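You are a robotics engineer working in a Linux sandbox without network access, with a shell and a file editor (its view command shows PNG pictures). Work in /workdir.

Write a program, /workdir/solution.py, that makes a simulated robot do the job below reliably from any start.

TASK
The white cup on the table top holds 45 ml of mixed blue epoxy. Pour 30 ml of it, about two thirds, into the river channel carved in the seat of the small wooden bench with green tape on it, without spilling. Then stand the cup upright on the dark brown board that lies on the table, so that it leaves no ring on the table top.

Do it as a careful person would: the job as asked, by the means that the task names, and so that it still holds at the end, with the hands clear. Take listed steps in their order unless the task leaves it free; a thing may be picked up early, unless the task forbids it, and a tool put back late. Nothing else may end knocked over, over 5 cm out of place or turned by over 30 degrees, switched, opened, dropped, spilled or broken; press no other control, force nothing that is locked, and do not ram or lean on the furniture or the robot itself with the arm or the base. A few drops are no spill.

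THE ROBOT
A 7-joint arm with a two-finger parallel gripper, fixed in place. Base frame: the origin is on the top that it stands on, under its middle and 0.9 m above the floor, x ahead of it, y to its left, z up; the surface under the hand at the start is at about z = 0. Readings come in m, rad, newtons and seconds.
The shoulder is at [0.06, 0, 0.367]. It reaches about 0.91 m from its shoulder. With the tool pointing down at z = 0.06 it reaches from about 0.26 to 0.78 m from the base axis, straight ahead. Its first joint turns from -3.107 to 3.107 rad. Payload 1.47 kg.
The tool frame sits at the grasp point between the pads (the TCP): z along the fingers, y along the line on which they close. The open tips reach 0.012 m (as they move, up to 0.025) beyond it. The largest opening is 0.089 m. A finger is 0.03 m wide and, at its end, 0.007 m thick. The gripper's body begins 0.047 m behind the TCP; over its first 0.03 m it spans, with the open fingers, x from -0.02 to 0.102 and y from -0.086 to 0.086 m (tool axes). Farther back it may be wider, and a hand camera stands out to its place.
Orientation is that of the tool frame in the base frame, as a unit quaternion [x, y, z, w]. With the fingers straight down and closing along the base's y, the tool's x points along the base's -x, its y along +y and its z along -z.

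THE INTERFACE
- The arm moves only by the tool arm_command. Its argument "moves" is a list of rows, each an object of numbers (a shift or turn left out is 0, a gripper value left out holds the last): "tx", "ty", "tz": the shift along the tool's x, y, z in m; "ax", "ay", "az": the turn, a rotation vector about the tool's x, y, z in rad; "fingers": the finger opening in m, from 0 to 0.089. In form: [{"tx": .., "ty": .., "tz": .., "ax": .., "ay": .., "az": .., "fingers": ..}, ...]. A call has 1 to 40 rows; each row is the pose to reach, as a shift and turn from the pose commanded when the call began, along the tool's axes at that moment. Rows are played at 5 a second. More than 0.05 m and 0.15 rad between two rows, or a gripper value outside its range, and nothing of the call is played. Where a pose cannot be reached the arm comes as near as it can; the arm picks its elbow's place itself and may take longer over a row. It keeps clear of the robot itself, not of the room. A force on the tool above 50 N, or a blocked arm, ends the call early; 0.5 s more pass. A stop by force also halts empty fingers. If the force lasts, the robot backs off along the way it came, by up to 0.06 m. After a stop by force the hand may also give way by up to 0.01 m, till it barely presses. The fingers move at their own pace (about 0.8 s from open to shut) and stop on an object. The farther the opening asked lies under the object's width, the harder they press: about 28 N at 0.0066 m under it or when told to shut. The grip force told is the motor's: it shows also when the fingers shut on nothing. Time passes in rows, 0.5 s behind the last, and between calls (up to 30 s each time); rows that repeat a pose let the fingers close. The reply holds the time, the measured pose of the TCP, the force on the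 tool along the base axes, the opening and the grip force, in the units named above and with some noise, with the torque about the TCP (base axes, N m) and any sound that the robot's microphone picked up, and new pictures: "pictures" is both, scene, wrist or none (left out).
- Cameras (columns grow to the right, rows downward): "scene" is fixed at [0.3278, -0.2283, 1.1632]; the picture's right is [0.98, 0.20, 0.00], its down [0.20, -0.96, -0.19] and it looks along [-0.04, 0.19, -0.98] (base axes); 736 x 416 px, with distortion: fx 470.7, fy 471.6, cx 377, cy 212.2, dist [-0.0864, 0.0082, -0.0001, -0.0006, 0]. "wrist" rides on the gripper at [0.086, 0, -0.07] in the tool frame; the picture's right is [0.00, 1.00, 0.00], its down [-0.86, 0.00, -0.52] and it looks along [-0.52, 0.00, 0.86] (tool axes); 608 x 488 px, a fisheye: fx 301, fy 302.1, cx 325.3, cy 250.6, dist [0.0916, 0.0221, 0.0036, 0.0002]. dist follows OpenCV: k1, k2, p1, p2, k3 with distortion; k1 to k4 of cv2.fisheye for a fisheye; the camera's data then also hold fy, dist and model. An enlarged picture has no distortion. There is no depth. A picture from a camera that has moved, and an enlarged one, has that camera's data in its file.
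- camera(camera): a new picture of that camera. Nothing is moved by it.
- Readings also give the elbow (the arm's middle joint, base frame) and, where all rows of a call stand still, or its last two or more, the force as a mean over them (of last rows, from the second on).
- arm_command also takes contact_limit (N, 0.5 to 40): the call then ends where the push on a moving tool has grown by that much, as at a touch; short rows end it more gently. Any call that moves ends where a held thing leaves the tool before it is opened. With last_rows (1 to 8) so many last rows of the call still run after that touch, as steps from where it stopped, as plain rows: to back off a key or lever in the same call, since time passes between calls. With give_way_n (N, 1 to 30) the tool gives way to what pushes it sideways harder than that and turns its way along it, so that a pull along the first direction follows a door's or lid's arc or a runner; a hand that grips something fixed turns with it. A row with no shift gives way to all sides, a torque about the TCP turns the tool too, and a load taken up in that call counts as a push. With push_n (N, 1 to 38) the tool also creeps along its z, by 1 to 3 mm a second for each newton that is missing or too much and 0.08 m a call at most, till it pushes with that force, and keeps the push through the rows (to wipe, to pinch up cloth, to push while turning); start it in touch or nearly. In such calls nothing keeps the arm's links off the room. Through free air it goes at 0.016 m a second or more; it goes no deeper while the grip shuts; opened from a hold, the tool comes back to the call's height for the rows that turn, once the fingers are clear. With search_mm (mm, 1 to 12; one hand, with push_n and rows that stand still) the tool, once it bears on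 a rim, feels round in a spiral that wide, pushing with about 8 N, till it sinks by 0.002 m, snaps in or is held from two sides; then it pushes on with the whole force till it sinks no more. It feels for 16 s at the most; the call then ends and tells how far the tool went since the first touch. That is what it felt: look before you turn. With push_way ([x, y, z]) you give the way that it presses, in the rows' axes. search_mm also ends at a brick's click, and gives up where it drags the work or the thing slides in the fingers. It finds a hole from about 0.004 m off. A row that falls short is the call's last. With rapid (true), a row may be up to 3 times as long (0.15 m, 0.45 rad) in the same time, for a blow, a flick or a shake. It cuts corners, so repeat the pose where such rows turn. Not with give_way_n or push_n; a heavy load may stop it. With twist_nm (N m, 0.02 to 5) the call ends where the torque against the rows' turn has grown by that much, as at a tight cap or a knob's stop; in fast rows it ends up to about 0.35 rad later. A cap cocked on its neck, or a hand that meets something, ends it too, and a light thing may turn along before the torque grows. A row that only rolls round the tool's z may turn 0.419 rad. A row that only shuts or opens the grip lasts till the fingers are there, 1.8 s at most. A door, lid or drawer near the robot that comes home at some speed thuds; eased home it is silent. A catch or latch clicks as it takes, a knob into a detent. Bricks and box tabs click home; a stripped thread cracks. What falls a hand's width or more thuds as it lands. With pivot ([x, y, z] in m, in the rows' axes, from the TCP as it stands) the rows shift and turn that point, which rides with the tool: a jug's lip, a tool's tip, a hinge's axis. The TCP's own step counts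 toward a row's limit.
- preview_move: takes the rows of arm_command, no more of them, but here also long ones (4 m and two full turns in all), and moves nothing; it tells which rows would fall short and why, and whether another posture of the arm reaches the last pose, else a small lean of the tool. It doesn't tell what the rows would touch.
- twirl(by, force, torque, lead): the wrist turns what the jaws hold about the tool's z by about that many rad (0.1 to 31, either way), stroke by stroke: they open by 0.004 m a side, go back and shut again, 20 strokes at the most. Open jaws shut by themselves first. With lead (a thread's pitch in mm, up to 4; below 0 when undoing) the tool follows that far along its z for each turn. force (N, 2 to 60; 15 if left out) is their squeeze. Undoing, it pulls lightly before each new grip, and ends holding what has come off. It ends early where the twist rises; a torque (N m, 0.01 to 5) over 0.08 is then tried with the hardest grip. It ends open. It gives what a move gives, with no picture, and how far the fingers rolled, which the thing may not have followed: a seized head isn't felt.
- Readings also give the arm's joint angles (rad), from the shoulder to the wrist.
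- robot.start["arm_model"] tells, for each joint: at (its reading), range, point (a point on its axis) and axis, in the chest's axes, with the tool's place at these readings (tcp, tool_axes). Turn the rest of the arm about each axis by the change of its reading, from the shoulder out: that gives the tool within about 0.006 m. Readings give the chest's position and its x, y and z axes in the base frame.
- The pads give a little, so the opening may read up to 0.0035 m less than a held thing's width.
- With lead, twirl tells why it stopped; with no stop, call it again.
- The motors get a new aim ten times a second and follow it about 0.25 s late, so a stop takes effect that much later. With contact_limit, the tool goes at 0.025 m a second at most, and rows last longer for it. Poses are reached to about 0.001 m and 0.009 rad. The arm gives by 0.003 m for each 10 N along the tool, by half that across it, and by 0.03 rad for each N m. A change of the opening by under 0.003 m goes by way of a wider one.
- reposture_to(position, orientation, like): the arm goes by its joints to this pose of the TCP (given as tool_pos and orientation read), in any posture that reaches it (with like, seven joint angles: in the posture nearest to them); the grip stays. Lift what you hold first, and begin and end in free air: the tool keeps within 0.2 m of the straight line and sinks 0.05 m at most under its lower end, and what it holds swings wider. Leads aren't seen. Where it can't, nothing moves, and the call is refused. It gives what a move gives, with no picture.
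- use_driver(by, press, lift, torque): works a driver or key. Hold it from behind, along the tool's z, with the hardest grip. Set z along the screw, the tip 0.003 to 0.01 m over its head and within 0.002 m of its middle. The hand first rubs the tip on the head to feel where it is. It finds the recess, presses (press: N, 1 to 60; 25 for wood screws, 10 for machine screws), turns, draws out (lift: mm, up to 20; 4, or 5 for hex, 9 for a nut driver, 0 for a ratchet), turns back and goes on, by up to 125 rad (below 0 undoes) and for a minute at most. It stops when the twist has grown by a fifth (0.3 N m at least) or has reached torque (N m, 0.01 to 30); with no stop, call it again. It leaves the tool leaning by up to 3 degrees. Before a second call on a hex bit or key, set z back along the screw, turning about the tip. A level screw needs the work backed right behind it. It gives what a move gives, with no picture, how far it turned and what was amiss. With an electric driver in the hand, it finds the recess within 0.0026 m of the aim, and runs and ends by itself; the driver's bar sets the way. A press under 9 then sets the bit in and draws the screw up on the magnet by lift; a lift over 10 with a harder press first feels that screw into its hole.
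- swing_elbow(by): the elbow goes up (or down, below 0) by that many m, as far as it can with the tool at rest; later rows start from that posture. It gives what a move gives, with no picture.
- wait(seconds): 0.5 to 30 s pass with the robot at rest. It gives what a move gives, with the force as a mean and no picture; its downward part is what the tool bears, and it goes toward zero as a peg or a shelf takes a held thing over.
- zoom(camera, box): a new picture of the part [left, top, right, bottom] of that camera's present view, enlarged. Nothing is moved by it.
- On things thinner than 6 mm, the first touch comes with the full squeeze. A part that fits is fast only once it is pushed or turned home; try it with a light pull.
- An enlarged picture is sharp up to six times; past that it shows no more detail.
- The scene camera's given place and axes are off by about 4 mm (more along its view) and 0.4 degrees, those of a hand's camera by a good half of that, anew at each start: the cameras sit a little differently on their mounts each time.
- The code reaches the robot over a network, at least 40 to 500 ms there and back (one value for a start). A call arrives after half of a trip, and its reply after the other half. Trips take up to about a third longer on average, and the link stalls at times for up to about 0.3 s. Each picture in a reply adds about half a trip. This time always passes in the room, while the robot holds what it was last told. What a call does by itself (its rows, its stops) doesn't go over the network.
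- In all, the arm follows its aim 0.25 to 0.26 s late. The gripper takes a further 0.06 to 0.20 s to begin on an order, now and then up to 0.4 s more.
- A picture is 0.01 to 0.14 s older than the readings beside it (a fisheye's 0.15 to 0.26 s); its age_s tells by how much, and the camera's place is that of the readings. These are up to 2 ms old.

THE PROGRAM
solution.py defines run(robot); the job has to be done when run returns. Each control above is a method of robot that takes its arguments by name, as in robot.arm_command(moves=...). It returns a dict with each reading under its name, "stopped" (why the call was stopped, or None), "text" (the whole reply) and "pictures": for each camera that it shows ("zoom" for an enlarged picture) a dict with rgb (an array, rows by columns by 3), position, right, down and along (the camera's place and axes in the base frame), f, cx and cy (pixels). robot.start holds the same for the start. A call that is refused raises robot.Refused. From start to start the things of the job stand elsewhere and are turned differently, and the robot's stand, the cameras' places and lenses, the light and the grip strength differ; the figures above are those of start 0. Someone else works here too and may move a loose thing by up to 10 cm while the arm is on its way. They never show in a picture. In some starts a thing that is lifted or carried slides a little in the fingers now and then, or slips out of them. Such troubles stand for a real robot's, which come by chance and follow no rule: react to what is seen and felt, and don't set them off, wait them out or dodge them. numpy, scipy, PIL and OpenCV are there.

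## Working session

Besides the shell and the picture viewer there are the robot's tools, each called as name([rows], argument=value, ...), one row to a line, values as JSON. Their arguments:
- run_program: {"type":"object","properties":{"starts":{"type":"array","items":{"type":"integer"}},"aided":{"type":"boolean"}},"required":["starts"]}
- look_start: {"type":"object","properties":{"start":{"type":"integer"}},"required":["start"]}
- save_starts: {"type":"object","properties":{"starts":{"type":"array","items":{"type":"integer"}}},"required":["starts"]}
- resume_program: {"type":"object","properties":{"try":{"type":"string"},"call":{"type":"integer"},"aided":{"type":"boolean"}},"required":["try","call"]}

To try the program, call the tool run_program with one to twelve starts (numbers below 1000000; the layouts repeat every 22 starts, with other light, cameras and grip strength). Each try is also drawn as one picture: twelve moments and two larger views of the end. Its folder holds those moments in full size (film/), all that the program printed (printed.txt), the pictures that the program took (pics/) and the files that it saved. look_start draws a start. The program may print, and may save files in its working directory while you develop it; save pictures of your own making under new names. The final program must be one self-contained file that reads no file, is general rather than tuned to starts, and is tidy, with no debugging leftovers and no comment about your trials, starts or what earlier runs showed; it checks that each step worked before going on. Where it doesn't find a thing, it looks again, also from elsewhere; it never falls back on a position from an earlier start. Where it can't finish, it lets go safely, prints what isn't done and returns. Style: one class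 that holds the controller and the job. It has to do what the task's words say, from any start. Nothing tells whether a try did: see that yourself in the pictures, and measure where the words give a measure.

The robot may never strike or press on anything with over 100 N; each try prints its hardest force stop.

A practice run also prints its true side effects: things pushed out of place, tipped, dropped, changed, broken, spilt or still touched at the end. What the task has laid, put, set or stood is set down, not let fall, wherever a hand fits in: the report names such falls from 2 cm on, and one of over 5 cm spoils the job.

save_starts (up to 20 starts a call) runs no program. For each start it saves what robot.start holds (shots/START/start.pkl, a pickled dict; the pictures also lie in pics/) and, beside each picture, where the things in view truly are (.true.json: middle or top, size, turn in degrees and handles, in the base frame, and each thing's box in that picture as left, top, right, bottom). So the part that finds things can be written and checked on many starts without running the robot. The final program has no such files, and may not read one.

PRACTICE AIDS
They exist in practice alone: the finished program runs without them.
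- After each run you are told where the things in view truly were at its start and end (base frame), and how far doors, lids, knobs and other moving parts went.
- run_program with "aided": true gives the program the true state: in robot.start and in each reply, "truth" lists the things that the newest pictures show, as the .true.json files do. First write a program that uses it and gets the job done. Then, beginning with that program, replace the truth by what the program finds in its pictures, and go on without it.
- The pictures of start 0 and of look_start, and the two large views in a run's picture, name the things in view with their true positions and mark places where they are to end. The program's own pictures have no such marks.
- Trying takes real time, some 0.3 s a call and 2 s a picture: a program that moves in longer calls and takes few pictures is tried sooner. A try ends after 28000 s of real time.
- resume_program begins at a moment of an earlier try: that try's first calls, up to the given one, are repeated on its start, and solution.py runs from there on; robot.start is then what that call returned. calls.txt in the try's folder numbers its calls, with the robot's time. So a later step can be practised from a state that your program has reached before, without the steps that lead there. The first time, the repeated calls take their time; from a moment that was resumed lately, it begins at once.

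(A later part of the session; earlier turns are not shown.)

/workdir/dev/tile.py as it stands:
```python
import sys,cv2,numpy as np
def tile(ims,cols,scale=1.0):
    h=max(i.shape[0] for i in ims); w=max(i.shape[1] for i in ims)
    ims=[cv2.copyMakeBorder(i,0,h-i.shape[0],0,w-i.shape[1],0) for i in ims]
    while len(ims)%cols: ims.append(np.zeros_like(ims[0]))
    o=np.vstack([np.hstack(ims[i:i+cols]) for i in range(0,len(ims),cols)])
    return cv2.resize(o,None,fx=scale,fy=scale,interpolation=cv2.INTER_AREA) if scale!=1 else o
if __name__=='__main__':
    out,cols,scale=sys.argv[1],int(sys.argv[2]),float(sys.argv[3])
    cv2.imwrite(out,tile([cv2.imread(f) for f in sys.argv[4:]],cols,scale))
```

run_program(starts=[5,18,0], aided=true)

```text
start 5: the program ran to its end; ended at 166 s after 68 calls; force stops 0; side effects: none; picture: runs/015_start5/film.png
truly, at the start (base frame, m): mixing cup middle [0.596, -0.327, 0.047], turned -164.0 degrees; model bench middle [0.696, 0.106, 0.1], turned 91.0 degrees; walnut offcut middle [0.804, -0.279, 0.01], turned 19.0 degrees; rasp disc middle [0.233, -0.057, 0.101], turned to 0.0 degrees (shut 0.0, open 360.0)
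truly, at the end (base frame, m): mixing cup middle [0.805, -0.278, 0.066], turned 167.0 degrees; model bench middle [0.696, 0.106, 0.1], turned 91.0 degrees; walnut offcut middle [0.804, -0.279, 0.01], turned 19.0 degrees; short tape strip middle [0.762, -0.007, 0.183], turned 91.0 degrees
truly, parts that move: rasp disc turns from 0 (shut) to 360 (open) degrees: 0 at the start, 0 to 0 on the way, 0 at the end; cam clamp lever turns from 0 (shut) to 90 (open) degrees: 0 at the start, 0 to 0 on the way, 0 at the end
re 0.44 side 0 dq [-0.01 -0.01  0.01  0.01 -0.01 -0.01  0.  ] | gap 0.0746 f 6.2 | held [-0.  -2.4  4.4] tilt 0.3/0 bench -9.0 -1.8 1.3 board -7.8 0.3 0.3
[ 27   52.4] gauge 47.26 bias 1.65 hold [-16.6   0.2  63.1] up [ 0.706 -0.001 -0.708] | gap 0.0746 f 6.2 | held [-0.5 -2.   4.3] tilt 0.4/0 bench -9.0 -1.8 1.3 board -7.8 0.3 0.3
[ 29   60.5] aim True | gap 0.0746 f 6.4 | held [-0.   1.   4.6] tilt 44.6/45 bench 2.4 0.9 -0.4 board -7.8 0.3 0.3
[ 32   75.5] tilt 76.0 | gap 0.0746 f 6.2 | held [-0.3  2.7  3.1] tilt 75.8/76 bench 2.4 0.9 -0.4 board -7.8 0.3 0.3
[ 39   97.0] gauge 23.13 bias 1.65 hold [-16.9  -0.2  63. ] up [ 0.703 -0.001 -0.712] | gap 0.0746 f 6.4 | held [-0.4 -2.1  4. ] tilt 0.5/0 bench 2.4 0.9 -0.4 board -7.8 0.3 0.3
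[ 41  102.0] aim True | gap 0.0746 f 6.1 | held [-0.2  2.3  4.6] tilt 45.1/45 bench 2.4 0.9 -0.8 board -7.8 0.3 0.3
[ 43  112.1] tilt 77.8 | gap 0.0746 f 6.2 | held [-0.3  3.   3.5] tilt 77.8/78 bench 2.4 0.9 -0.8 board -7.8 0.3 0.3
[ 50  133.6] gauge 14.88 bias 1.65 hold [-17.1  -0.   63.2] up [ 0.699 -0.002 -0.715] | gap 0.0746 f 6.8 | held [-0.3 -1.9  3.4] tilt 0.3/0 bench 2.4 0.9 -0.8 board -7.8 0.3 0.3
[ 52  133.6] look_round ('board',) lost set() off [-3.9 -4.1 -4.6] | gap 0.0746 f 6.8 | held [-0.3 -1.9  3.4] tilt 0.3/0 bench 2.4 0.9 -0.8 board -7.8 0.3 0.3
[ 55  142.4] look_round ('board',) lost set() off [-3.9 -4.1 -4.6] | gap 0.0746 f 6.5 | held [-2.4 -1.3  4.3] tilt 0.0/0 bench 2.4 0.9 -0.8 board -7.8 0.3 0.3
[ 58  147.4] gauge 14.26 bias 1.65 hold [-16.8   0.6  62.4] up [ 0.701 -0.    -0.713] | gap 0.0746 f 5.9 | held [-2.1 -1.4  4.3] tilt 0.2/0 bench 2.4 0.9 -0.8 board -7.8 0.3 0.3
[ 61  150.7] gauge 13.99 bias 1.65 hold [-16.4   1.1  62.9] up [ 0.701 -0.001 -0.713] | gap 0.0746 f 6.4 | held [-2.5 -1.1  3.8] tilt 0.4/0 bench 2.4 0.9 -0.8 board 0.2 1.3 -0.2
[ 61  150.7] set_down [ 0.8022 -0.2794  0.019 ] | gap 0.0746 f 6.4 | held [-2.5 -1.1  3.8] tilt 0.4/0 bench 2.4 0.9 -0.8 board 0.2 1.8 0.1
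   !! stopped 63 stopped in row 9: the force on the tool changed by as much as was asked; the commanded pose now lies on the row's line, as far along as the tool got
[ 65  161.7] down | gap 0.089 f 0.0 | cup [-210.3  -51.3  -19. ] bench 2.4 0.9 -0.8 board 0.2 1.8 0.1
[ 67  161.7] centre_cup | gap 0.089 f 0.0 | cup [-1.7 -1.  -0. ] bench 2.4 0.9 -0.8 board 0.2 1.8 0.1
Poured about 32 ml into the channel.
The cup stands on the board.
[ 68  165.9] end | gap 0.089 f 0.2 | cup [-1.7 -1.  -0. ] bench 2.4 0.9 -0.8 board 0.2 1.8 0.1

start 18: the program ran to its end; ended at 142 s after 68 calls; force stops 0; side effects: none; picture: runs/015_start18/film.png
truly, at the start (base frame, m): mixing cup middle [0.65, -0.354, 0.047], turned -4.0 degrees; model bench middle [0.803, -0.082, 0.1], turned 6.0 degrees; walnut offcut middle [0.922, -0.441, 0.01], turned 85.0 degrees
truly, at the end (base frame, m): mixing cup middle [0.786, -0.428, 0.066], turned -78.0 degrees; model bench middle [0.803, -0.082, 0.1], turned 6.0 degrees; walnut offcut middle [0.922, -0.441, 0.01], turned 85.0 degrees; short tape strip middle [0.697, -0.161, 0.183], turned 6.0 degrees; long tape strip middle [0.869, -0.13, 0.178], turned 6.0 degrees
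truly, parts that move: cam clamp lever turns from 0 (shut) to 90 (open) degrees: 0 at the start, 0 to 0 on the way, 0 at the end; rasp disc turns from 0 (shut) to 360 (open) degrees: 0 at the start, 0 to 0 on the way, 0 at the end
0.    0.01  0.   -0.01 -0.02 -0.    0.02] | gap 0.0745 f 6.6 | held [-0.  -0.2  0.7] tilt 0.1/1 bench 7.7 -5.2 -0.0 board -11.8 5.5 -0.2
[ 27   42.7] gauge 47.80 bias 1.94 hold [-14.4  -0.4  61.2] up [ 0.787  0.003 -0.617] | gap 0.0745 f 6.6 | held [0.4 1.  2.5] tilt 0.1/1 bench 7.7 -5.2 -0.0 board -11.8 5.5 -0.2
[ 29   49.0] aim True | gap 0.0745 f 6.3 | held [1.5 2.  1.2] tilt 45.1/46 bench 1.7 2.8 -0.0 board -11.8 5.5 -0.2
[ 32   63.2] tilt 76.0 | gap 0.0745 f 6.1 | held [ 1.1  2.5 -0.3] tilt 75.8/77 bench 1.7 2.8 -0.0 board -11.8 5.5 -0.2
[ 39   83.6] gauge 19.02 bias 1.94 hold [-14.7  -0.1  61.9] up [ 0.787  0.005 -0.617] | gap 0.0745 f 6.4 | held [1.1 0.7 1.9] tilt 0.6/0 bench 1.7 2.8 -0.0 board -11.8 5.5 -0.2
[ 41   87.7] aim True | gap 0.0745 f 5.9 | held [ 1.8  1.3 -0.1] tilt 45.3/46 bench 1.7 1.8 -0.2 board -11.8 5.5 -0.2
[ 43   95.0] tilt 76.6 | gap 0.0745 f 6.4 | held [ 1.7  1.1 -0.9] tilt 76.7/77 bench 1.7 1.8 -0.2 board -11.8 5.5 -0.2
[ 50  115.2] gauge 15.26 bias 1.94 hold [-14.6  -0.3  62.3] up [ 0.787  0.005 -0.617] | gap 0.0745 f 6.7 | held [0.6 1.2 1.5] tilt 0.2/1 bench 1.7 1.8 -0.2 board -11.8 5.5 -0.2
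[ 52  115.2] look_round ('board',) lost set() off [-1.6 -1.2 -1. ] | gap 0.0745 f 6.7 | held [0.6 1.2 1.5] tilt 0.2/1 bench 1.7 1.8 -0.2 board -11.8 5.5 -0.2
[ 55  122.0] look_round ('board',) lost set() off [-1.6 -1.2 -1. ] | gap 0.0745 f 6.2 | held [ 0.8 -1.2  1.9] tilt 0.2/0 bench 1.7 1.8 -0.2 board -11.8 5.5 -0.2
[ 58  126.3] gauge 14.93 bias 1.94 hold [-14.7   0.5  62.4] up [ 0.788  0.004 -0.616] | gap 0.0745 f 6.3 | held [ 1.1 -1.2  2.3] tilt 0.4/1 bench 1.7 1.8 -0.2 board -11.8 5.5 -0.2
[ 61  128.6] gauge 15.06 bias 1.94 hold [-15.1   0.8  62.1] up [ 0.784  0.004 -0.621] | gap 0.0745 f 6.4 | held [ 0.5 -1.2  1.5] tilt 0.2/1 bench 1.7 1.8 -0.2 board -7.9 1.9 -0.0
[ 61  128.6] set_down [ 0.7863 -0.4305  0.019 ] | gap 0.0745 f 6.4 | held [ 0.5 -1.2  1.5] tilt 0.2/1 bench 1.7 1.8 -0.2 board -3.9 1.4 -0.0
   !! stopped 63 stopped in row 11: the force on the tool changed by as much as was asked; the commanded pose now lies on the row's line, as far along as the tool got
[ 65  138.9] down | gap 0.0885 f 0.0 | cup [-134.6   75.6  -19. ] bench 1.7 1.8 -0.2 board -3.9 1.4 -0.0
[ 67  138.9] centre_cup | gap 0.0885 f 0.0 | cup [ 3.2 -2.   0. ] bench 1.7 1.8 -0.2 board -3.9 1.4 -0.0
Poured about 32 ml into the channel.
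The cup stands on the board.
[ 68  142.1] end | gap 0.0885 f 0.1 | cup [ 3.2 -2.   0. ] bench 1.7 1.8 -0.2 board -3.9 1.4 -0.0

start 0: the program ran to its end; ended at 389 s after 215 calls; force stops 0; side effects: mixing cup tipped; mixing cup was dropped, not set down; picture: runs/015_start0/film.png
truly, at the start (base frame, m): mixing cup middle [0.636, 0.121, 0.047], turned 14.0 degrees; model bench middle [0.336, -0.207, 0.1], turned 95.0 degrees; walnut offcut middle [0.325, 0.252, 0.01], turned 3.0 degrees; long tape strip middle [0.385, -0.142, 0.178], turned 95.0 degrees
truly, at the end (base frame, m): mixing cup middle [0.332, -0.157, 0.237], turned 84.0 degrees; model bench middle [0.336, -0.207, 0.1], turned 95.0 degrees; walnut offcut middle [0.325, 0.252, 0.01], turned 3.0 degrees; long tape strip middle [0.385, -0.142, 0.178], turned 95.0 degrees; short tape strip middle [0.412, -0.315, 0.183], turned 95.0 degrees; rasp disc middle [0.667, -0.143, 0.101], turned to 0.0 degrees (shut 0.0, open 360.0); angle grinder middle [0.622, -0.255, 0.043], turned -112.0 degrees; grinder switch middle [0.665, -0.242, 0.037], slid to 0.0 (shut 0.0, open 0.012)
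truly, parts that move: rasp disc turns from 0 (shut) to 360 (open) degrees: 0 at the start, 0 to 0 on the way, 0 at the end; cam clamp lever turns from 0 (shut) to 90 (open) degrees: 0 at the start, 0 to 0 on the way, 0 at the end; grinder switch slides from 0 (shut) to 12 (open) mm: 0 at the start, 0 to 0 on the way, 0 at the end; tape tail turns from -8 (shut) to 120 (open) degrees: 0 at the start, 0 to 0 on the way, 0 at the end
| held [ 0.3 -0.7 -1.3] tilt 0.2/0 bench -3.8 -0.7 -0.2 board -7.2 -0.4 0.8
Trouble: the board does not show under the cup.
   at ['run:1312', 'stand_cup:1246']
[186  344.5] recovered | gap 0.0739 f 7.1 | held [ 1.2  0.1 -1.8] tilt 0.2/1 bench -3.8 -0.7 -0.2 board -7.2 -0.4 0.8
[188  344.5] look_round ('board',) lost {'board'} off [-0.2  0.4 -0.4 -1.  -0.6 -0.4] | gap 0.0739 f 7.1 | held [ 1.2  0.1 -1.8] tilt 0.2/1 bench -3.8 -0.7 -0.2 board -7.2 -0.4 0.8
[191  348.2] look_round ('board',) lost set() off [-0.2  0.4 -0.4 -1.  -0.6 -0.4] | gap 0.0739 f 7.1 | held [ 1.2 -0.3 -1.6] tilt 0.4/2 bench -3.8 -0.7 -0.2 board -7.2 -0.9 0.6
[194  352.3] look_round ('board',) lost set() off [-0.2  0.4 -0.4 -1.  -0.6 -0.4] | gap 0.0739 f 6.2 | held [ 1.6  0.1 -1.4] tilt 0.1/1 bench -3.8 -0.7 -0.2 board -7.2 -0.9 0.6
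[197  357.2] gauge 17.10 bias 0.91 hold [-18.1  -0.8  65.7] up [ 0.719  0.001 -0.695] | gap 0.0739 f 6.9 | held [ 0.7 -0.7 -0.9] tilt 0.8/1 bench -3.8 -0.7 -0.2 board -7.2 -0.9 0.6
Trouble: the board does not show under the cup.
   at ['run:1312', 'stand_cup:1246']
[199  362.3] recovered | gap 0.0739 f 6.7 | held [ 0.9 -0.1 -1.3] tilt 0.2/1 bench -3.8 -0.7 -0.2 board -7.2 -0.9 0.6
[201  362.3] look_round ('board',) lost {'board'} off [-0.2  0.4 -0.4 -1.  -0.6 -0.4] | gap 0.0739 f 6.7 | held [ 0.9 -0.1 -0.3] tilt 0.2/1 bench -3.8 -0.7 -0.2 board -7.2 -0.9 0.6
[204  366.1] look_round ('board',) lost {'board'} off [-0.2  0.4 -0.4 -1.  -0.6 -0.4] | gap 0.0739 f 7.0 | held [ 0.9 -0.1 -1. ] tilt 0.3/1 bench -3.8 -0.7 -0.2 board -7.2 -0.9 0.6
[207  371.4] look_round ('board',) lost {'board'} off [-0.2  0.4 -0.4 -1.  -0.6 -0.4] | gap 0.0739 f 6.9 | held [-0.1 -1.9 -1.2] tilt 0.3/0 bench -3.8 -0.7 -0.2 board -7.2 -0.9 0.6
[210  376.8] look_round ('board',) lost set() off [-0.2  0.4 -0.4 -1.  -0.6 -0.4] | gap 0.0732 f 5.1 | held [-0.4 -2.7 -1.1] tilt 0.2/2 bench -3.8 -0.7 -0.2 board -5.5 -0.6 0.6
   !! stopped 211 stopped in row 8: the held thing left the tool; the commanded pose is now the measured one
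Trouble: the arm stopped: stopped in row 8: the held thing left the tool; the commanded pose is now the measured one.
   at ['run:1312', 'stand_cup:1236', 'carry:1156', 'move:788']
[215  388.5] recovered | gap 0.089 f 0.1 | cup [   8.4  407.  -171. ] bench -3.8 -0.7 -0.2 board -5.5 -0.6 0.6
Poured about 29 ml into the channel.
Not done: the cup is not on the board.
[215  388.5] end | gap 0.089 f 0.1 | cup [   8.4  407.  -171. ] bench -3.8 -0.7 -0.2 board -5.5 -0.6 0.6
```

```bash
cd /workdir && cut -c1-230 runs/015_start0/printed.txt; head -12 runs/015_start5/printed.txt | cut -c1-230;  head -12 runs/015_start18/printed.txt | cut -c1-230
```

```text
[  2    0.0] look_round ('cup', 'bench', 'board') lost set() off [-0.2] | gap 0.0888 f 0.2 | cup [-0.4 -1.3  0. ] bench -3.8 -0.7 -0.2 board -0.0 0.5 0.2
[  3   14.8] above total 2.16 cost 1.19 pitch 45 facing 102 dq [-0.02  0.    0.02 -0.01 -0.01 -0.    0.  ] | gap 0.0888 f 0.0 | cup [-0.4 -1.3  0. ] bench -3.8 -0.7 -0.2 board -0.0 0.5 0.2
[  5   14.8] look_round ('cup', 'bench', 'board') lost set() off [-0.2  0.4] | gap 0.0888 f 0.0 | cup [ -1.8 -16.9   0. ] bench -3.8 -0.7 0.2 board -0.4 -0.5 0.6
[  8   21.9] centre_cup | gap 0.0888 f 0.1 | cup [ 1.2 -2.  -0. ] bench -3.8 -0.7 0.2 board -0.4 -0.5 0.6
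[ 11   27.4] gauge 47.25 bias 0.00 hold [-15.3  -0.4  66.3] up [ 0.702 -0.008 -0.712] | gap 0.0888 f 0.0 | held [ 1.1 -1.9 -1.1] tilt 0.4/0 bench -3.8 -0.7 0.2 board -0.4 -0.5 0.6
[ 15   31.6] gauge 46.24 bias 0.00 hold [-16.4   0.6  67.4] up [ 0.702  0.    -0.712] | gap 0.0745 f 9.1 | held [ 1.  -2.1 -0.9] tilt 0.3/0 bench -3.8 -0.7 0.2 board -0.4 -0.5 0.6
[ 20   38.8] gauge 48.12 bias 1.24 hold [-19.2   0.3  65.6] up [ 0.721  0.017 -0.692] | gap 0.0734 f 7.3 | held [ 1.4 -1.5 -0.8] tilt 2.0/3 bench -3.8 -0.7 0.2 board -0.4 -0.5 0.6
[ 22   38.8] look_round ('bench',) lost set() off [-0.2  0.4 -0.4] | gap 0.0734 f 7.3 | held [ 1.4 -1.5 -0.8] tilt 2.0/3 bench -3.3 -0.7 -0.2 board -0.4 -0.5 0.6
[ 25   49.4] look_round ('bench',) lost set() off [-0.2  0.4 -0.4] | gap 0.0732 f 4.7 | held [-0.7 -2.6 -1.8] tilt 0.4/2 bench -3.3 -0.7 -0.2 board -0.4 -0.5 0.6
[ 25   49.4] over cost 0.82 share 0.62 side 0 dq [-0.02  0.    0.02 -0.    0.    0.   -0.01] | gap 0.0732 f 4.7 | held [-0.7 -2.6 -1.8] tilt 0.4/2 bench -3.3 -0.7 -0.2 board -0.4 -0.5 0.6
[ 27   49.4] gauge 47.77 bias 1.24 hold [-20.6   1.2  64.8] up [ 0.731  0.018 -0.682] | gap 0.0732 f 4.7 | held [ 0.4 -1.8 -1.2] tilt 0.9/2 bench -3.3 -0.7 -0.2 board -0.4 -0.5 0.6
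[ 29   57.6] aim True | gap 0.0732 f 5.4 | held [-0.  -2.  -0.3] tilt 44.8/46 bench -0.8 0.8 -1.3 board -0.4 -0.5 0.6
[ 32   71.3] tilt 76.0 | gap 0.0732 f 4.6 | held [ 0.4 -2.2  1.7] tilt 76.3/77 bench -0.8 0.8 -1.3 board -0.4 -0.5 0.6
[ 39   91.5] gauge 17.69 bias 1.24 hold [-20.4   1.2  65.1] up [ 0.73   0.017 -0.684] | gap 0.0732 f 4.9 | held [ 0.3 -1.9 -1.9] tilt 0.5/0 bench -0.8 0.8 -1.3 board -0.4 -0.5 0.6
[ 41   95.5] aim True | gap 0.0728 f 4.5 | held [-1.1 -4.9  0.6] tilt 45.1/46 bench 0.7 0.3 -1.0 board -0.4 -0.5 0.6
[ 43  102.7] tilt 76.9 | gap 0.0728 f 4.1 | held [-0.4 -3.8  3. ] tilt 76.7/78 bench 0.7 0.3 -1.0 board -0.4 -0.5 0.6
[ 50  123.0] gauge 16.99 bias 1.24 hold [-22.    1.2  63.9] up [ 0.732 -0.002 -0.681] | gap 0.0728 f 4.9 | held [-0.  -2.1 -1.1] tilt 0.9/1 bench 0.7 0.3 -1.0 board -0.4 -0.5 0.6
[ 52  123.0] look_round ('board',) lost set() off [-0.2  0.4 -0.4] | gap 0.0728 f 4.9 | held [-0.  -2.1 -1.1] tilt 0.9/1 bench 0.7 0.3 -1.0 board -5.5 -0.6 0.6
[ 55  131.5] look_round ('board',) lost set() off [-0.2  0.4 -0.4] | gap 0.0724 f 2.9 | held [ 3.7  1.2 -3.1] tilt 0.1/4 bench 0.7 0.3 -1.0 board -5.5 -0.6 0.6
[ 58  136.5] gauge 17.85 bias 1.24 hold [-24.1   0.6  61.2] up [ 0.76  -0.031 -0.649] | gap 0.0724 f 3.4 | held [ 0.7 -0.8 -1.1] tilt 2.9/4 bench 0.7 0.3 -1.0 board -5.5 -0.6 0.6
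Trouble: the board does not show under the cup.
   at ['run:1312', 'stand_cup:1246']
[ 60  141.7] recovered | gap 0.0724 f 3.2 | held [ 1.7  0.4 -2.3] tilt 0.2/1 bench 0.7 0.3 -1.0 board -5.5 -0.6 0.6
[ 62  141.7] look_round ('board',) lost {'board'} off [-0.2  0.4 -0.4] | gap 0.0724 f 3.2 | held [ 1.7  0.4 -2.3] tilt 0.2/1 bench 0.7 0.3 -1.0 board -5.5 -0.6 0.6
[ 65  145.5] look_round ('board',) lost {'board'} off [-0.2  0.4 -0.4] | gap 0.0724 f 2.8 | held [ 1.8 -0.  -2.2] tilt 0.2/1 bench 0.7 0.3 -1.0 board -5.5 -0.6 0.6
[ 68  150.7] look_round ('board',) lost {'board'} off [-0.2  0.4 -0.4] | gap 0.0724 f 3.0 | held [ 1.5 -0.8 -1.1] tilt 0.2/1 bench 0.7 0.3 -1.0 board -5.5 -0.6 0.6
[ 71  156.0] look_round ('board',) lost set() off [-0.2  0.4 -0.4] | gap 0.0724 f 3.6 | held [-0.5 -1.5 -1.8] tilt 0.3/1 bench 0.7 0.3 -1.0 board -5.5 -0.6 0.6
[ 74  163.7] look_round ('board',) lost set() off [-0.2  0.4 -0.4] | gap 0.0724 f 3.2 | held [ 2.   0.  -1.7] tilt 0.1/1 bench 0.7 0.3 -1.0 board -5.5 -0.6 0.6
[ 77  168.6] gauge 17.82 bias 1.24 hold [-24.5   0.6  61.2] up [ 0.758 -0.032 -0.651] | gap 0.0724 f 3.3 | held [ 1.  -0.  -2.4] tilt 0.2/1 bench 0.7 0.3 -1.0 board -5.5 -0.6 0.6
Trouble: the board does not show under the cup.
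   at ['run:1312', 'stand_cup:1246']
[ 79  173.7] recovered | gap 0.0724 f 3.4 | held [ 1.7 -0.5 -2.1] tilt 0.2/1 bench 0.7 0.3 -1.0 board -5.5 -0.6 0.6
[ 81  173.7] look_round ('board',) lost {'board'} off [-0.2  0.4 -0.4] | gap 0.0724 f 3.4 | held [ 1.7 -0.5 -1.1] tilt 0.2/1 bench 0.7 0.3 -1.0 board -5.5 -0.6 0.6
[ 84  177.6] look_round ('board',) lost {'board'} off [-0.2  0.4 -0.4] | gap 0.0724 f 3.2 | held [ 0.7 -0.1 -1.7] tilt 0.3/1 bench 0.7 0.3 -1.0 board -5.5 -0.6 0.6
[ 87  183.0] look_round ('board',) lost {'board'} off [-0.2  0.4 -0.4] | gap 0.0724 f 3.3 | held [ 1.  -1.6 -2.2] tilt 0.1/1 bench 0.7 0.3 -1.0 board -5.5 -0.6 0.6
[ 90  188.1] look_round ('board',) lost set() off [-0.2  0.4 -0.4] | gap 0.0724 f 2.9 | held [ 0.2 -1.6 -2.3] tilt 0.1/1 bench 0.7 0.3 -1.0 board -5.5 -0.6 0.6
[ 93  195.6] look_round ('board',) lost set() off [-0.2  0.4 -0.4] | gap 0.0724 f 3.3 | held [ 1.4  0.7 -2.4] tilt 0.2/1 bench 0.7 0.3 -1.0 board -5.5 -0.6 0.6
[ 96  200.2] gauge 17.70 bias 1.24 hold [-24.9   0.1  60.8] up [ 0.758 -0.031 -0.652] | gap 0.0724 f 3.5 | held [ 1.3 -0.7 -2.4] tilt 0.0/1 bench 0.7 0.3 -1.0 board -5.5 -0.6 0.6
Trouble: the board does not show under the cup.
   at ['run:1312', 'stand_cup:1246']
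[ 98  205.3] recovered | gap 0.0724 f 3.3 | held [ 0.8 -0.1 -1.2] tilt 0.1/1 bench 0.7 0.3 -1.0 board -5.5 -0.6 0.6
[100  205.3] look_round ('board',) lost {'board'} off [-0.2  0.4 -0.4] | gap 0.0724 f 3.3 | held [ 0.8 -0.1 -1.2] tilt 0.1/1 bench 0.7 0.3 -1.0 board -5.5 -0.6 0.6
[103  209.1] look_round ('board',) lost {'board'} off [-0.2  0.4 -0.4] | gap 0.0724 f 2.9 | held [ 0.6 -0.3 -1.8] tilt 0.4/1 bench 0.7 0.3 -1.0 board -5.5 -0.6 0.6
[106  214.6] look_round ('board',) lost {'board'} off [-0.2  0.4 -0.4] | gap 0.0724 f 3.3 | held [-0.1 -0.6 -1. ] tilt 0.4/1 bench 0.7 0.3 -1.0 board -5.5 -0.6 0.6
[109  219.9] look_round ('board',) lost set() off [-0.2  0.4 -0.4] | gap 0.072 f 2.5 | held [-0.7 -1.4 -2.6] tilt 0.2/3 bench 0.7 0.3 -1.0 board -5.5 -0.6 0.6
[112  227.6] look_round ('board',) lost set() off [-0.2  0.4 -0.4] | gap 0.072 f 2.9 | held [ 1.4 -1.1 -3. ] tilt 0.2/3 bench 0.7 0.3 -1.0 board -5.5 -0.6 0.6
   !! stopped 113 stopped in row 10: the held thing left the tool; the commanded pose is now the measured one
Trouble: the arm stopped: stopped in row 10: the held thing left the tool; the commanded pose is now the measured one.
   at ['run:1312', 'stand_cup:1242', 'move:788']
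[117  240.8] recovered | gap 0.0888 f 0.0 | cup [ 298.2 -131.6  -19. ] bench 0.7 0.3 -1.0 board -5.5 -0.6 0.6
[119  240.8] look_round ('cup', 'bench', 'board') lost set() off [-0.2  0.4 -0.4 -1. ] | gap 0.0888 f 0.0 | cup [-1.8 -3.4  0. ] bench -3.8 -0.7 -0.2 board -5.5 -0.6 0.6
[120  251.9] above total 1.13 cost 0.17 pitch 45 facing 162 dq [-0.01 -0.    0.01  0.   -0.01 -0.    0.01] | gap 0.0888 f 0.1 | cup [-1.8 -3.4  0. ] bench -3.8 -0.7 -0.2 board -5.5 -0.6 0.6
[122  251.9] look_round ('cup', 'bench', 'board') lost set() off [-0.2  0.4 -0.4 -1.  -0.6] | gap 0.0888 f 0.1 | cup [-1.8 -3.4  0. ] bench -3.8 -0.7 -0.2 board -5.5 -0.6 0.6
[125  259.1] centre_cup | gap 0.0888 f 0.1 | cup [ 0.8 -0.7  0. ] bench -3.8 -0.7 -0.2 board -5.5 -0.6 0.6
[128  264.2] gauge 17.12 bias 1.24 hold [-14.8  -0.1  67.3] up [ 0.705 -0.005 -0.709] | gap 0.0888 f 0.1 | held [ 0.5 -1.1 -1.2] tilt 0.2/0 bench -3.8 -0.7 -0.2 board -5.5 -0.6 0.6
[132  269.0] gauge 16.66 bias 1.24 hold [-16.6  -0.5  66.8] up [ 0.705  0.004 -0.709] | gap 0.0744 f 8.4 | held [ 1.  -1.  -0.9] tilt 0.3/0 bench -3.8 -0.7 -0.2 board -5.5 -0.6 0.6
[137  276.1] gauge 17.00 bias 0.91 hold [-16.5  -0.3  66.8] up [ 0.706  0.004 -0.708] | gap 0.0744 f 7.7 | held [ 1.5 -0.6 -1.4] tilt 0.0/0 bench -3.8 -0.7 -0.2 board -5.5 -0.6 0.6
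[139  276.1] look_round ('board',) lost set() off [-0.2  0.4 -0.4 -1.  -0.6 -0.4] | gap 0.0744 f 7.7 | held [ 1.5 -0.6 -1.4] tilt 0.0/0 bench -3.8 -0.7 -0.2 board -5.5 -0.6 0.6
[142  282.1] look_round ('board',) lost set() off [-0.2  0.4 -0.4 -1.  -0.6 -0.4] | gap 0.0744 f 7.9 | held [ 1.1 -0.6 -0.9] tilt 0.2/0 bench -3.8 -0.7 -0.2 board -5.5 -0.6 0.6
[145  286.9] gauge 16.76 bias 0.91 hold [-17.1  -0.7  66.6] up [ 0.706  0.005 -0.709] | gap 0.0744 f 7.3 | held [ 0.7 -0.2 -1.3] tilt 0.2/0 bench -3.8 -0.7 -0.2 board -5.5 -0.6 0.6
Trouble: the board does not show under the cup.
   at ['run:1312', 'stand_cup:1246']
[147  292.1] recovered | gap 0.0744 f 7.8 | held [ 0.9 -0.6 -0.4] tilt 0.2/0 bench -3.8 -0.7 -0.2 board -5.5 -0.6 0.6
[149  292.1] look_round ('board',) lost {'board'} off [-0.2  0.4 -0.4 -1.  -0.6 -0.4] | gap 0.0744 f 7.8 | held [ 0.9 -0.6 -0.4] tilt 0.2/0 bench -3.8 -0.7 -0.2 board -5.5 -0.6 0.6
[152  295.9] look_round ('board',) lost set() off [-0.2  0.4 -0.4 -1.  -0.6 -0.4] | gap 0.0744 f 7.5 | held [ 1.  -0.4 -0.7] tilt 0.3/1 bench -3.8 -0.7 -0.2 board -7.2 -0.9 0.6
[155  299.9] look_round ('board',) lost set() off [-0.2  0.4 -0.4 -1.  -0.6 -0.4] | gap 0.0744 f 8.1 | held [ 0.8 -1.  -1.1] tilt 0.1/0 bench -3.8 -0.7 -0.2 board -7.2 -0.9 0.6
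[158  304.9] gauge 16.86 bias 0.91 hold [-17.2  -0.6  66.8] up [ 0.707  0.003 -0.707] | gap 0.0744 f 8.3 | held [ 0.7  0.2 -0.9] tilt 0.3/0 bench -3.8 -0.7 -0.2 board -7.2 -0.9 0.6
Trouble: the board does not show under the cup.
   at ['run:1312', 'stand_cup:1246']
[160  309.9] recovered | gap 0.0744 f 8.1 | held [ 0.6 -0.7 -1. ] tilt 0.1/0 bench -3.8 -0.7 -0.2 board -7.2 -0.9 0.6
[162  309.9] look_round ('board',) lost {'board'} off [-0.2  0.4 -0.4 -1.  -0.6 -0.4] | gap 0.0744 f 8.1 | held [ 0.6 -0.7 -1. ] tilt 0.1/0 bench -3.8 -0.7 -0.2 board -7.2 -0.9 0.6
[165  313.4] look_round ('board',) lost set() off [-0.2  0.4 -0.4 -1.  -0.6 -0.4] | gap 0.0744 f 7.6 | held [ 0.3  0.5 -0.8] tilt 0.2/0 bench -3.8 -0.7 -0.2 board -7.2 -0.4 0.8
[168  317.4] look_round ('board',) lost set() off [-0.2  0.4 -0.4 -1.  -0.6 -0.4] | gap 0.0744 f 7.8 | held [ 1.3 -0.2 -1.2] tilt 0.1/0 bench -3.8 -0.7 -0.2 board -7.2 -0.4 0.8
[171  322.1] gauge 16.69 bias 0.91 hold [-17.3  -0.5  67.2] up [ 0.708  0.003 -0.706] | gap 0.0744 f 8.0 | held [ 1.3 -0.3 -1.1] tilt 0.2/0 bench -3.8 -0.7 -0.2 board -7.2 -0.4 0.8
Trouble: the board does not show under the cup.
   at ['run:1312', 'stand_cup:1246']
[173  327.2] recovered | gap 0.0744 f 7.9 | held [ 0.7 -0.4 -1. ] tilt 0.3/0 bench -3.8 -0.7 -0.2 board -7.2 -0.4 0.8
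[175  327.2] look_round ('board',) lost {'board'} off [-0.2  0.4 -0.4 -1.  -0.6 -0.4] | gap 0.0744 f 7.9 | held [ 0.7 -0.4 -1. ] tilt 0.3/0 bench -3.8 -0.7 -0.2 board -7.2 -0.4 0.8
[178  330.5] look_round ('board',) lost set() off [-0.2  0.4 -0.4 -1.  -0.6 -0.4] | gap 0.0744 f 7.5 | held [ 1.   0.  -1.7] tilt 0.4/0 bench -3.8 -0.7 -0.2 board -7.2 -0.4 0.8
[181  334.5] look_round ('board',) lost set() off [-0.2  0.4 -0.4 -1.  -0.6 -0.4] | gap 0.0744 f 8.4 | held [ 0.6 -0.1 -1.9] tilt 0.1/0 bench -3.8 -0.7 -0.2 board -7.2 -0.4 0.8
[184  339.3] gauge 16.88 bias 0.91 hold [-17.5  -0.4  67. ] up [ 0.708  0.003 -0.706] | gap 0.0744 f 7.7 | held [ 0.3 -0.7 -1.3] tilt 0.2/0 bench -3.8 -0.7 -0.2 board -7.2 -0.4 0.8
Trouble: the board does not show under the cup.
   at ['run:1312', 'stand_cup:1246']
[186  344.5] recovered | gap 0.0739 f 7.1 | held [ 1.2  0.1 -1.8] tilt 0.2/1 bench -3.8 -0.7 -0.2 board -7.2 -0.4 0.8
[188  344.5] look_round ('board',) lost {'board'} off [-0.2  0.4 -0.4 -1.  -0.6 -0.4] | gap 0.0739 f 7.1 | held [ 1.2  0.1 -1.8] tilt 0.2/1 bench -3.8 -0.7 -0.2 board -7.2 -0.4 0.8
[191  348.2] look_round ('board',) lost set() off [-0.2  0.4 -0.4 -1.  -0.6 -0.4] | gap 0.0739 f 7.1 | held [ 1.2 -0.3 -1.6] tilt 0.4/2 bench -3.8 -0.7 -0.2 board -7.2 -0.9 0.6
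[194  352.3] look_round ('board',) lost set() off [-0.2  0.4 -0.4 -1.  -0.6 -0.4] | gap 0.0739 f 6.2 | held [ 1.6  0.1 -1.4] tilt 0.1/1 bench -3.8 -0.7 -0.2 board -7.2 -0.9 0.6
[197  357.2] gauge 17.10 bias 0.91 hold [-18.1  -0.8  65.7] up [ 0.719  0.001 -0.695] | gap 0.0739 f 6.9 | held [ 0.7 -0.7 -0.9] tilt 0.8/1 bench -3.8 -0.7 -0.2 board -7.2 -0.9 0.6
Trouble: the board does not show under the cup.
   at ['run:1312', 'stand_cup:1246']
[199  362.3] recovered | gap 0.0739 f 6.7 | held [ 0.9 -0.1 -1.3] tilt 0.2/1 bench -3.8 -0.7 -0.2 board -7.2 -0.9 0.6
[201  362.3] look_round ('board',) lost {'board'} off [-0.2  0.4 -0.4 -1.  -0.6 -0.4] | gap 0.0739 f 6.7 | held [ 0.9 -0.1 -0.3] tilt 0.2/1 bench -3.8 -0.7 -0.2 board -7.2 -0.9 0.6
[204  366.1] look_round ('board',) lost {'board'} off [-0.2  0.4 -0.4 -1.  -0.6 -0.4] | gap 0.0739 f 7.0 | held [ 0.9 -0.1 -1. ] tilt 0.3/1 bench -3.8 -0.7 -0.2 board -7.2 -0.9 0.6
[207  371.4] look_round ('board',) lost {'board'} off [-0.2  0.4 -0.4 -1.  -0.6 -0.4] | gap 0.0739 f 6.9 | held [-0.1 -1.9 -1.2] tilt 0.3/0 bench -3.8 -0.7 -0.2 board -7.2 -0.9 0.6
[210  376.8] look_round ('board',) lost set() off [-0.2  0.4 -0.4 -1.  -0.6 -0.4] | gap 0.0732 f 5.1 | held [-0.4 -2.7 -1.1] tilt 0.2/2 bench -3.8 -0.7 -0.2 board -5.5 -0.6 0.6
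   !! stopped 211 stopped in row 8: the held thing left the tool; the commanded pose is now the measured one
Trouble: the arm stopped: stopped in row 8: the held thing left the tool; the commanded pose is now the measured one.
   at ['run:1312', 'stand_cup:1236', 'carry:1156', 'move:788']
[215  388.5] recovered | gap 0.089 f 0.1 | cup [   8.4  407.  -171. ] bench -3.8 -0.7 -0.2 board -5.5 -0.6 0.6
Poured about 29 ml into the channel.
Not done: the cup is not on the board.
[215  388.5] end | gap 0.089 f 0.1 | cup [   8.4  407.  -171. ] bench -3.8 -0.7 -0.2 board -5.5 -0.6 0.6
[  2    0.0] look_round ('cup', 'bench', 'board') lost set() off [-3.9] | gap 0.0891 f 0.0 | cup [ 0.9 -3.4  0. ] bench -9.0 0.1 0.1 board -7.8 0.3 0.3
[  3   15.9] above total 1.27 cost 0.31 pitch 45 facing 43 dq [-0.01  0.    0.02 -0.   -0.01 -0.    0.01] | gap 0.0891 f 0.1 | cup [ 0.9 -3.4  0. ] bench -9.0 0.1 0.1 board -7.8 0.3 0.3
[  5   15.9] look_round ('cup', 'bench', 'board') lost set() off [-3.9 -4.1] | gap 0.0891 f 0.1 | cup [-0.2 -2.3  0. ] bench -9.0 0.1 0.1 board -7.8 0.3 0.3
[  8   22.9] centre_cup | gap 0.0891 f 0.0 | cup [-1.  -1.2 -0. ] bench -9.0 0.1 0.1 board -7.8 0.3 0.3
[ 11   28.8] gauge 47.41 bias 0.00 hold [-14.    1.   60.1] up [ 0.707  0.001 -0.707] | gap 0.0891 f 0.1 | held [-1.5 -2.4  4.1] tilt 0.3/0 bench -9.0 0.1 0.1 board -7.8 0.3 0.3
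[ 15   34.1] gauge 46.65 bias 0.00 hold [-16.4   0.2  63.4] up [ 0.704 -0.001 -0.71 ] | gap 0.0751 f 7.8 | held [-1.4 -2.6  4. ] tilt 0.2/0 bench -9.0 0.1 0.1 board -7.8 0.3 0.3
[ 20   42.5] gauge 46.33 bias 1.65 hold [-16.2   0.6  63. ] up [ 0.706 -0.001 -0.708] | gap 0.0746 f 6.5 | held [-1.6 -2.1  3.8] tilt 0.3/0 bench -9.0 0.1 0.1 board -7.8 0.3 0.3
[ 22   42.5] look_round ('bench',) lost set() off [-3.9 -4.1 -4.6] | gap 0.0746 f 6.5 | held [-1.6 -2.1  3.8] tilt 0.3/0 bench -9.0 0.1 0.1 board -7.8 0.3 0.3
[ 25   52.4] look_round ('bench',) lost set() off [-3.9 -4.1 -4.6] | gap 0.0746 f 6.2 | held [-0.  -2.4  4.4] tilt 0.3/0 bench -9.0 -1.8 1.3 board -7.8 0.3 0.3
[ 25   52.4] over cost 0.76 share 0.44 side 0 dq [-0.01 -0.01  0.01  0.01 -0.01 -0.01  0.  ] | gap 0.0746 f 6.2 | held [-0.  -2.4  4.4] tilt 0.3/0 bench -9.0 -1.8 1.3 board -7.8 0.3 0.3
[ 27   52.4] gauge 47.26 bias 1.65 hold [-16.6   0.2  63.1] up [ 0.706 -0.001 -0.708] | gap 0.0746 f 6.2 | held [-0.5 -2.   4.3] tilt 0.4/0 bench -9.0 -1.8 1.3 board -7.8 0.3 0.3
[ 29   60.5] aim True | gap 0.0746 f 6.4 | held [-0.   1.   4.6] tilt 44.6/45 bench 2.4 0.9 -0.4 board -7.8 0.3 0.3
[  2    0.0] look_round ('cup', 'bench', 'board') lost set() off [-1.6] | gap 0.0888 f 0.1 | cup [ 9.4 -9.5  0. ] bench 8.2 -5.2 -0.2 board -11.8 5.5 -0.2
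[  3   12.7] above total 2.34 cost 0.35 pitch 37 facing 44 dq [ 0.01 -0.01 -0.03 -0.01  0.03  0.01 -0.01] | gap 0.0888 f 0.0 | cup [ 9.4 -9.5  0. ] bench 8.2 -5.2 -0.2 board -11.8 5.5 -0.2
[  5   12.7] look_round ('cup', 'bench', 'board') lost set() off [-1.6 -1.2] | gap 0.0888 f 0.0 | cup [0.4 1.5 0. ] bench 8.2 -4.7 0.1 board -11.8 5.5 -0.2
[  8   19.0] centre_cup | gap 0.0888 f 0.0 | cup [ 2.   2.5 -0. ] bench 8.2 -4.7 0.1 board -11.8 5.5 -0.2
[ 11   24.2] gauge 46.82 bias 0.00 hold [-12.8   0.4  62.5] up [ 0.786  0.014 -0.618] | gap 0.0888 f 0.0 | held [0.9 0.4 1.9] tilt 1.5/0 bench 8.2 -4.7 0.1 board -11.8 5.5 -0.2
[ 15   28.4] gauge 46.94 bias 0.00 hold [-14.1  -0.2  62.5] up [ 0.786  0.005 -0.618] | gap 0.0749 f 7.9 | held [0.4 1.  1.6] tilt 1.0/0 bench 8.2 -4.7 0.1 board -11.8 5.5 -0.2
[ 20   35.6] gauge 47.61 bias 1.94 hold [-14.   -0.5  62. ] up [ 0.787  0.004 -0.616] | gap 0.0745 f 6.9 | held [0.9 0.5 1.9] tilt 0.2/1 bench 8.2 -4.7 0.1 board -11.8 5.5 -0.2
[ 22   35.6] look_round ('bench',) lost set() off [-1.6 -1.2 -1. ] | gap 0.0745 f 6.9 | held [0.9 0.5 1.9] tilt 0.2/1 bench 8.2 -4.7 0.1 board -11.8 5.5 -0.2
[ 25   42.7] look_round ('bench',) lost set() off [-1.6 -1.2 -1. ] | gap 0.0745 f 6.6 | held [-0.  -0.2  0.7] tilt 0.1/1 bench 7.7 -5.2 -0.0 board -11.8 5.5 -0.2
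[ 25   42.7] over cost 0.88 share 0.36 side 22 dq [-0.    0.01  0.   -0.01 -0.02 -0.    0.02] | gap 0.0745 f 6.6 | held [-0.  -0.2  0.7] tilt 0.1/1 bench 7.7 -5.2 -0.0 board -11.8 5.5 -0.2
[ 27   42.7] gauge 47.80 bias 1.94 hold [-14.4  -0.4  61.2] up [ 0.787  0.003 -0.617] | gap 0.0745 f 6.6 | held [0.4 1.  2.5] tilt 0.1/1 bench 7.7 -5.2 -0.0 board -11.8 5.5 -0.2
[ 29   49.0] aim True | gap 0.0745 f 6.3 | held [1.5 2.  1.2] tilt 45.1/46 bench 1.7 2.8 -0.0 board -11.8 5.5 -0.2
```

View /workdir/runs/015_start5/film.png

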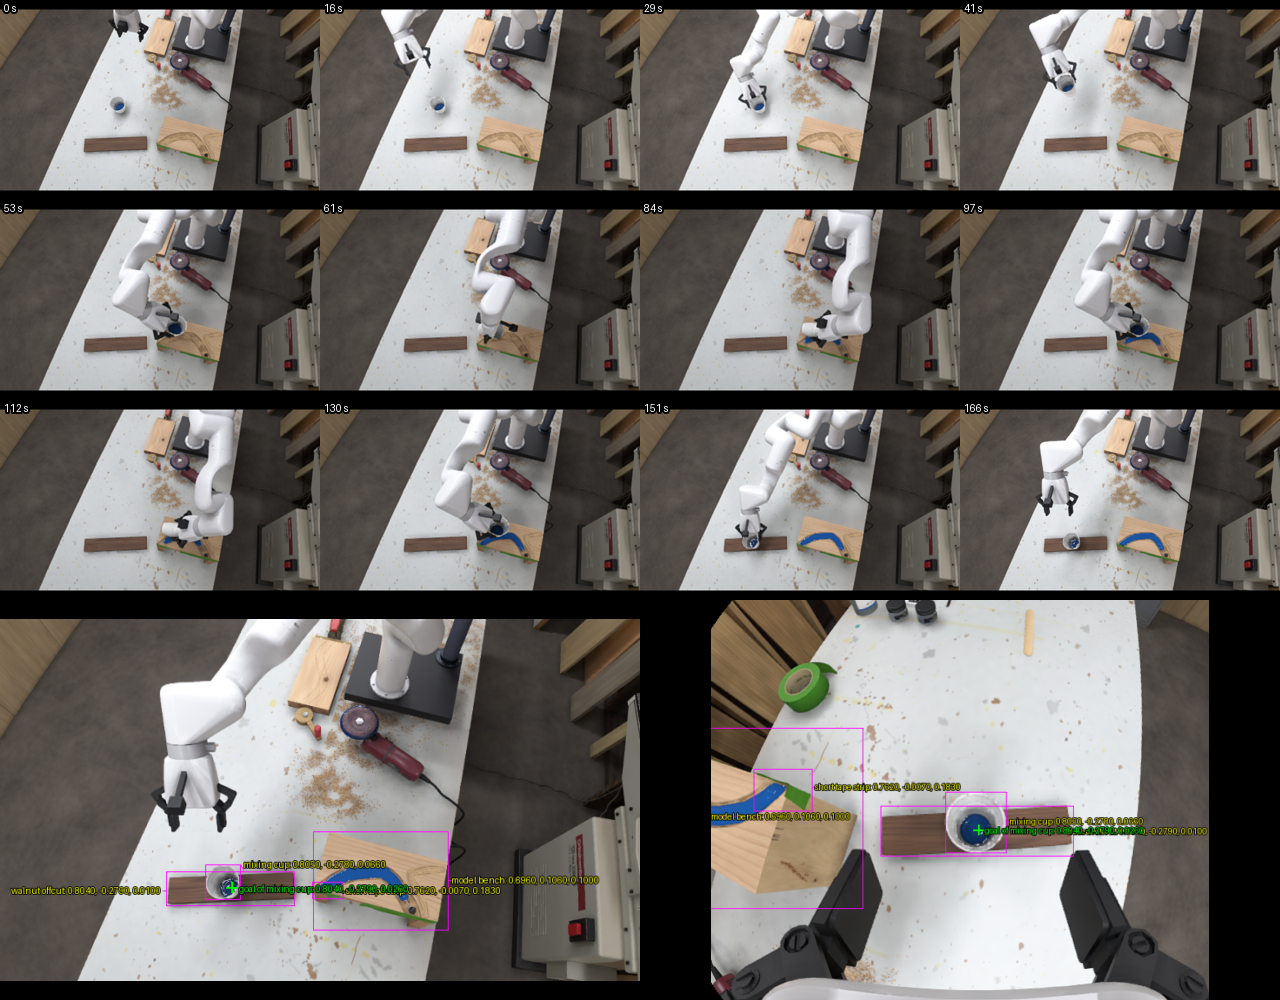

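View /workdir/runs/015_start0/film.png

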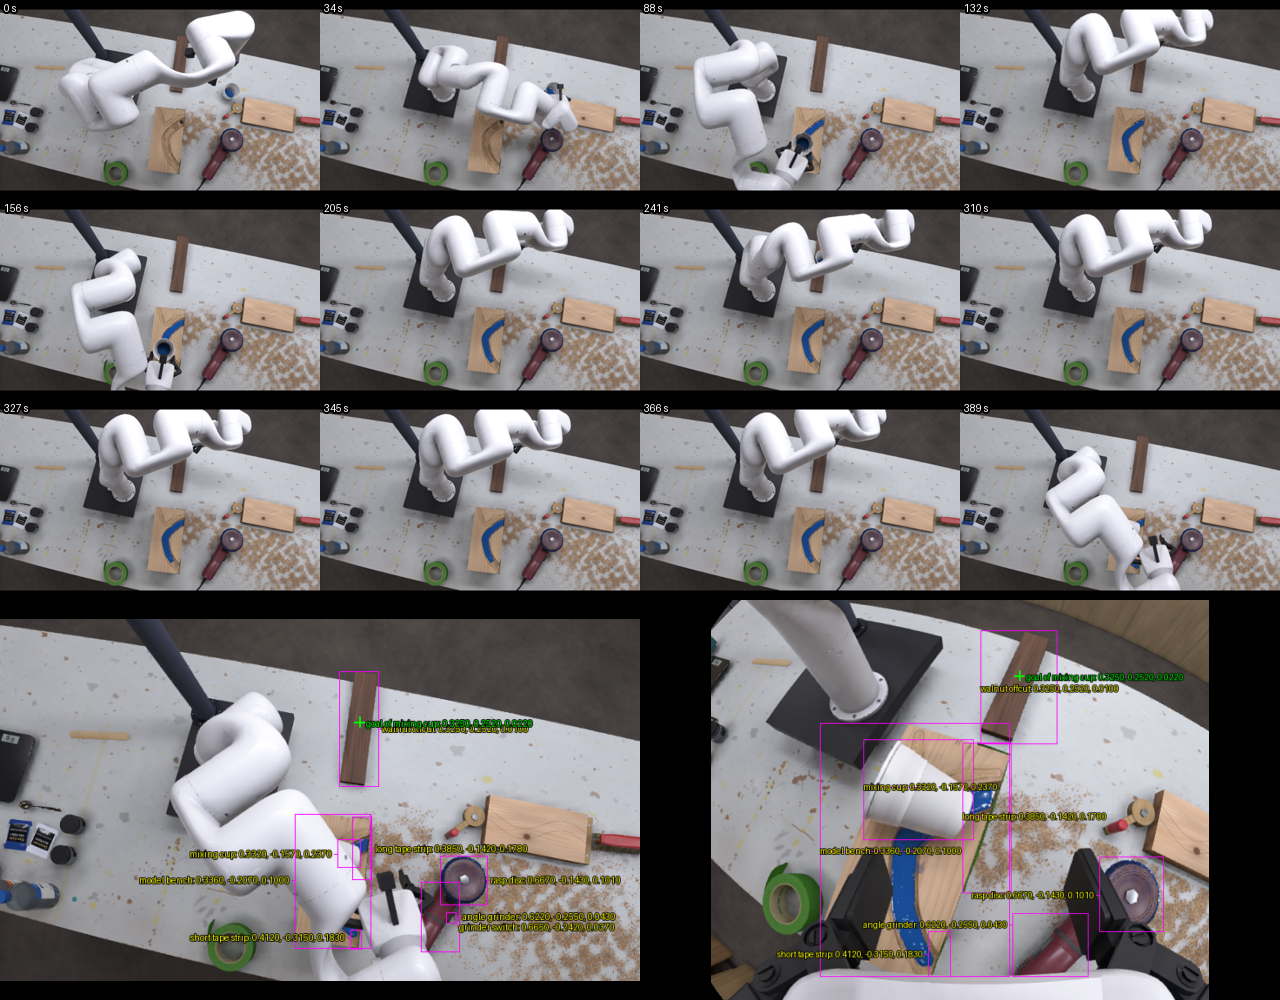

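```bash
cd /workdir && sed -n '108,118p;205,216p' runs/015_start0/calls.txt | cut -c1-400; ls runs/015_start0 runs/015_start0/pics | head -30; ls runs/015_start0/film; cat dev/tp.py
```

```text
108 220.0 s camera
109 220.2 s camera
110 227.6 s arm_command
111 227.6 s camera
112 227.8 s camera
113 232.8 s arm_command
114 233.8 s wait
115 235.6 s arm_command
116 238.4 s arm_command
117 240.8 s arm_command
118 240.9 s camera
205 371.4 s arm_command
206 371.5 s camera
207 371.7 s camera
208 376.8 s arm_command
209 376.9 s camera
210 377.1 s camera
211 381.2 s arm_command
212 382.3 s wait
213 384.3 s arm_command
214 387.1 s arm_command
215 388.5 s arm_command
runs/015_start0:
calls.txt
film
film.png
pics
printed.txt
solution.py
v001.pkl
v002.pkl
v004.pkl
v005.pkl
v007.pkl
v008.pkl
v010.pkl
v011.pkl
v014.pkl
v015.pkl
v019.pkl
v020.pkl
v021.pkl
v022.pkl
v024.pkl
v025.pkl
v026.pkl
v027.pkl
v029.pkl
v038.pkl
v039.pkl
v041.pkl
v049.pkl
00_0s.png
01_34s.png
02_88s.png
03_132s.png
04_156s.png
05_205s.png
06_241s.png
07_310s.png
08_327s.png
09_345s.png
10_366s.png
11_389s.png
import sys,pickle,cv2; sys.path.insert(0,'dev')
from tile import tile
out,cols,scale,d=sys.argv[1],int(sys.argv[2]),float(sys.argv[3]),sys.argv[4]
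ims=[]
for n in sys.argv[5:]:
    n,_,c=n.partition(':'); r=pickle.load(open(f'{d}/{n}.pkl','rb'))['pictures']
    ims.append(r[c or list(r)[-1]]['rgb'][:,:,::-1].copy())
cv2.imwrite(out,tile(ims,cols,scale))
```

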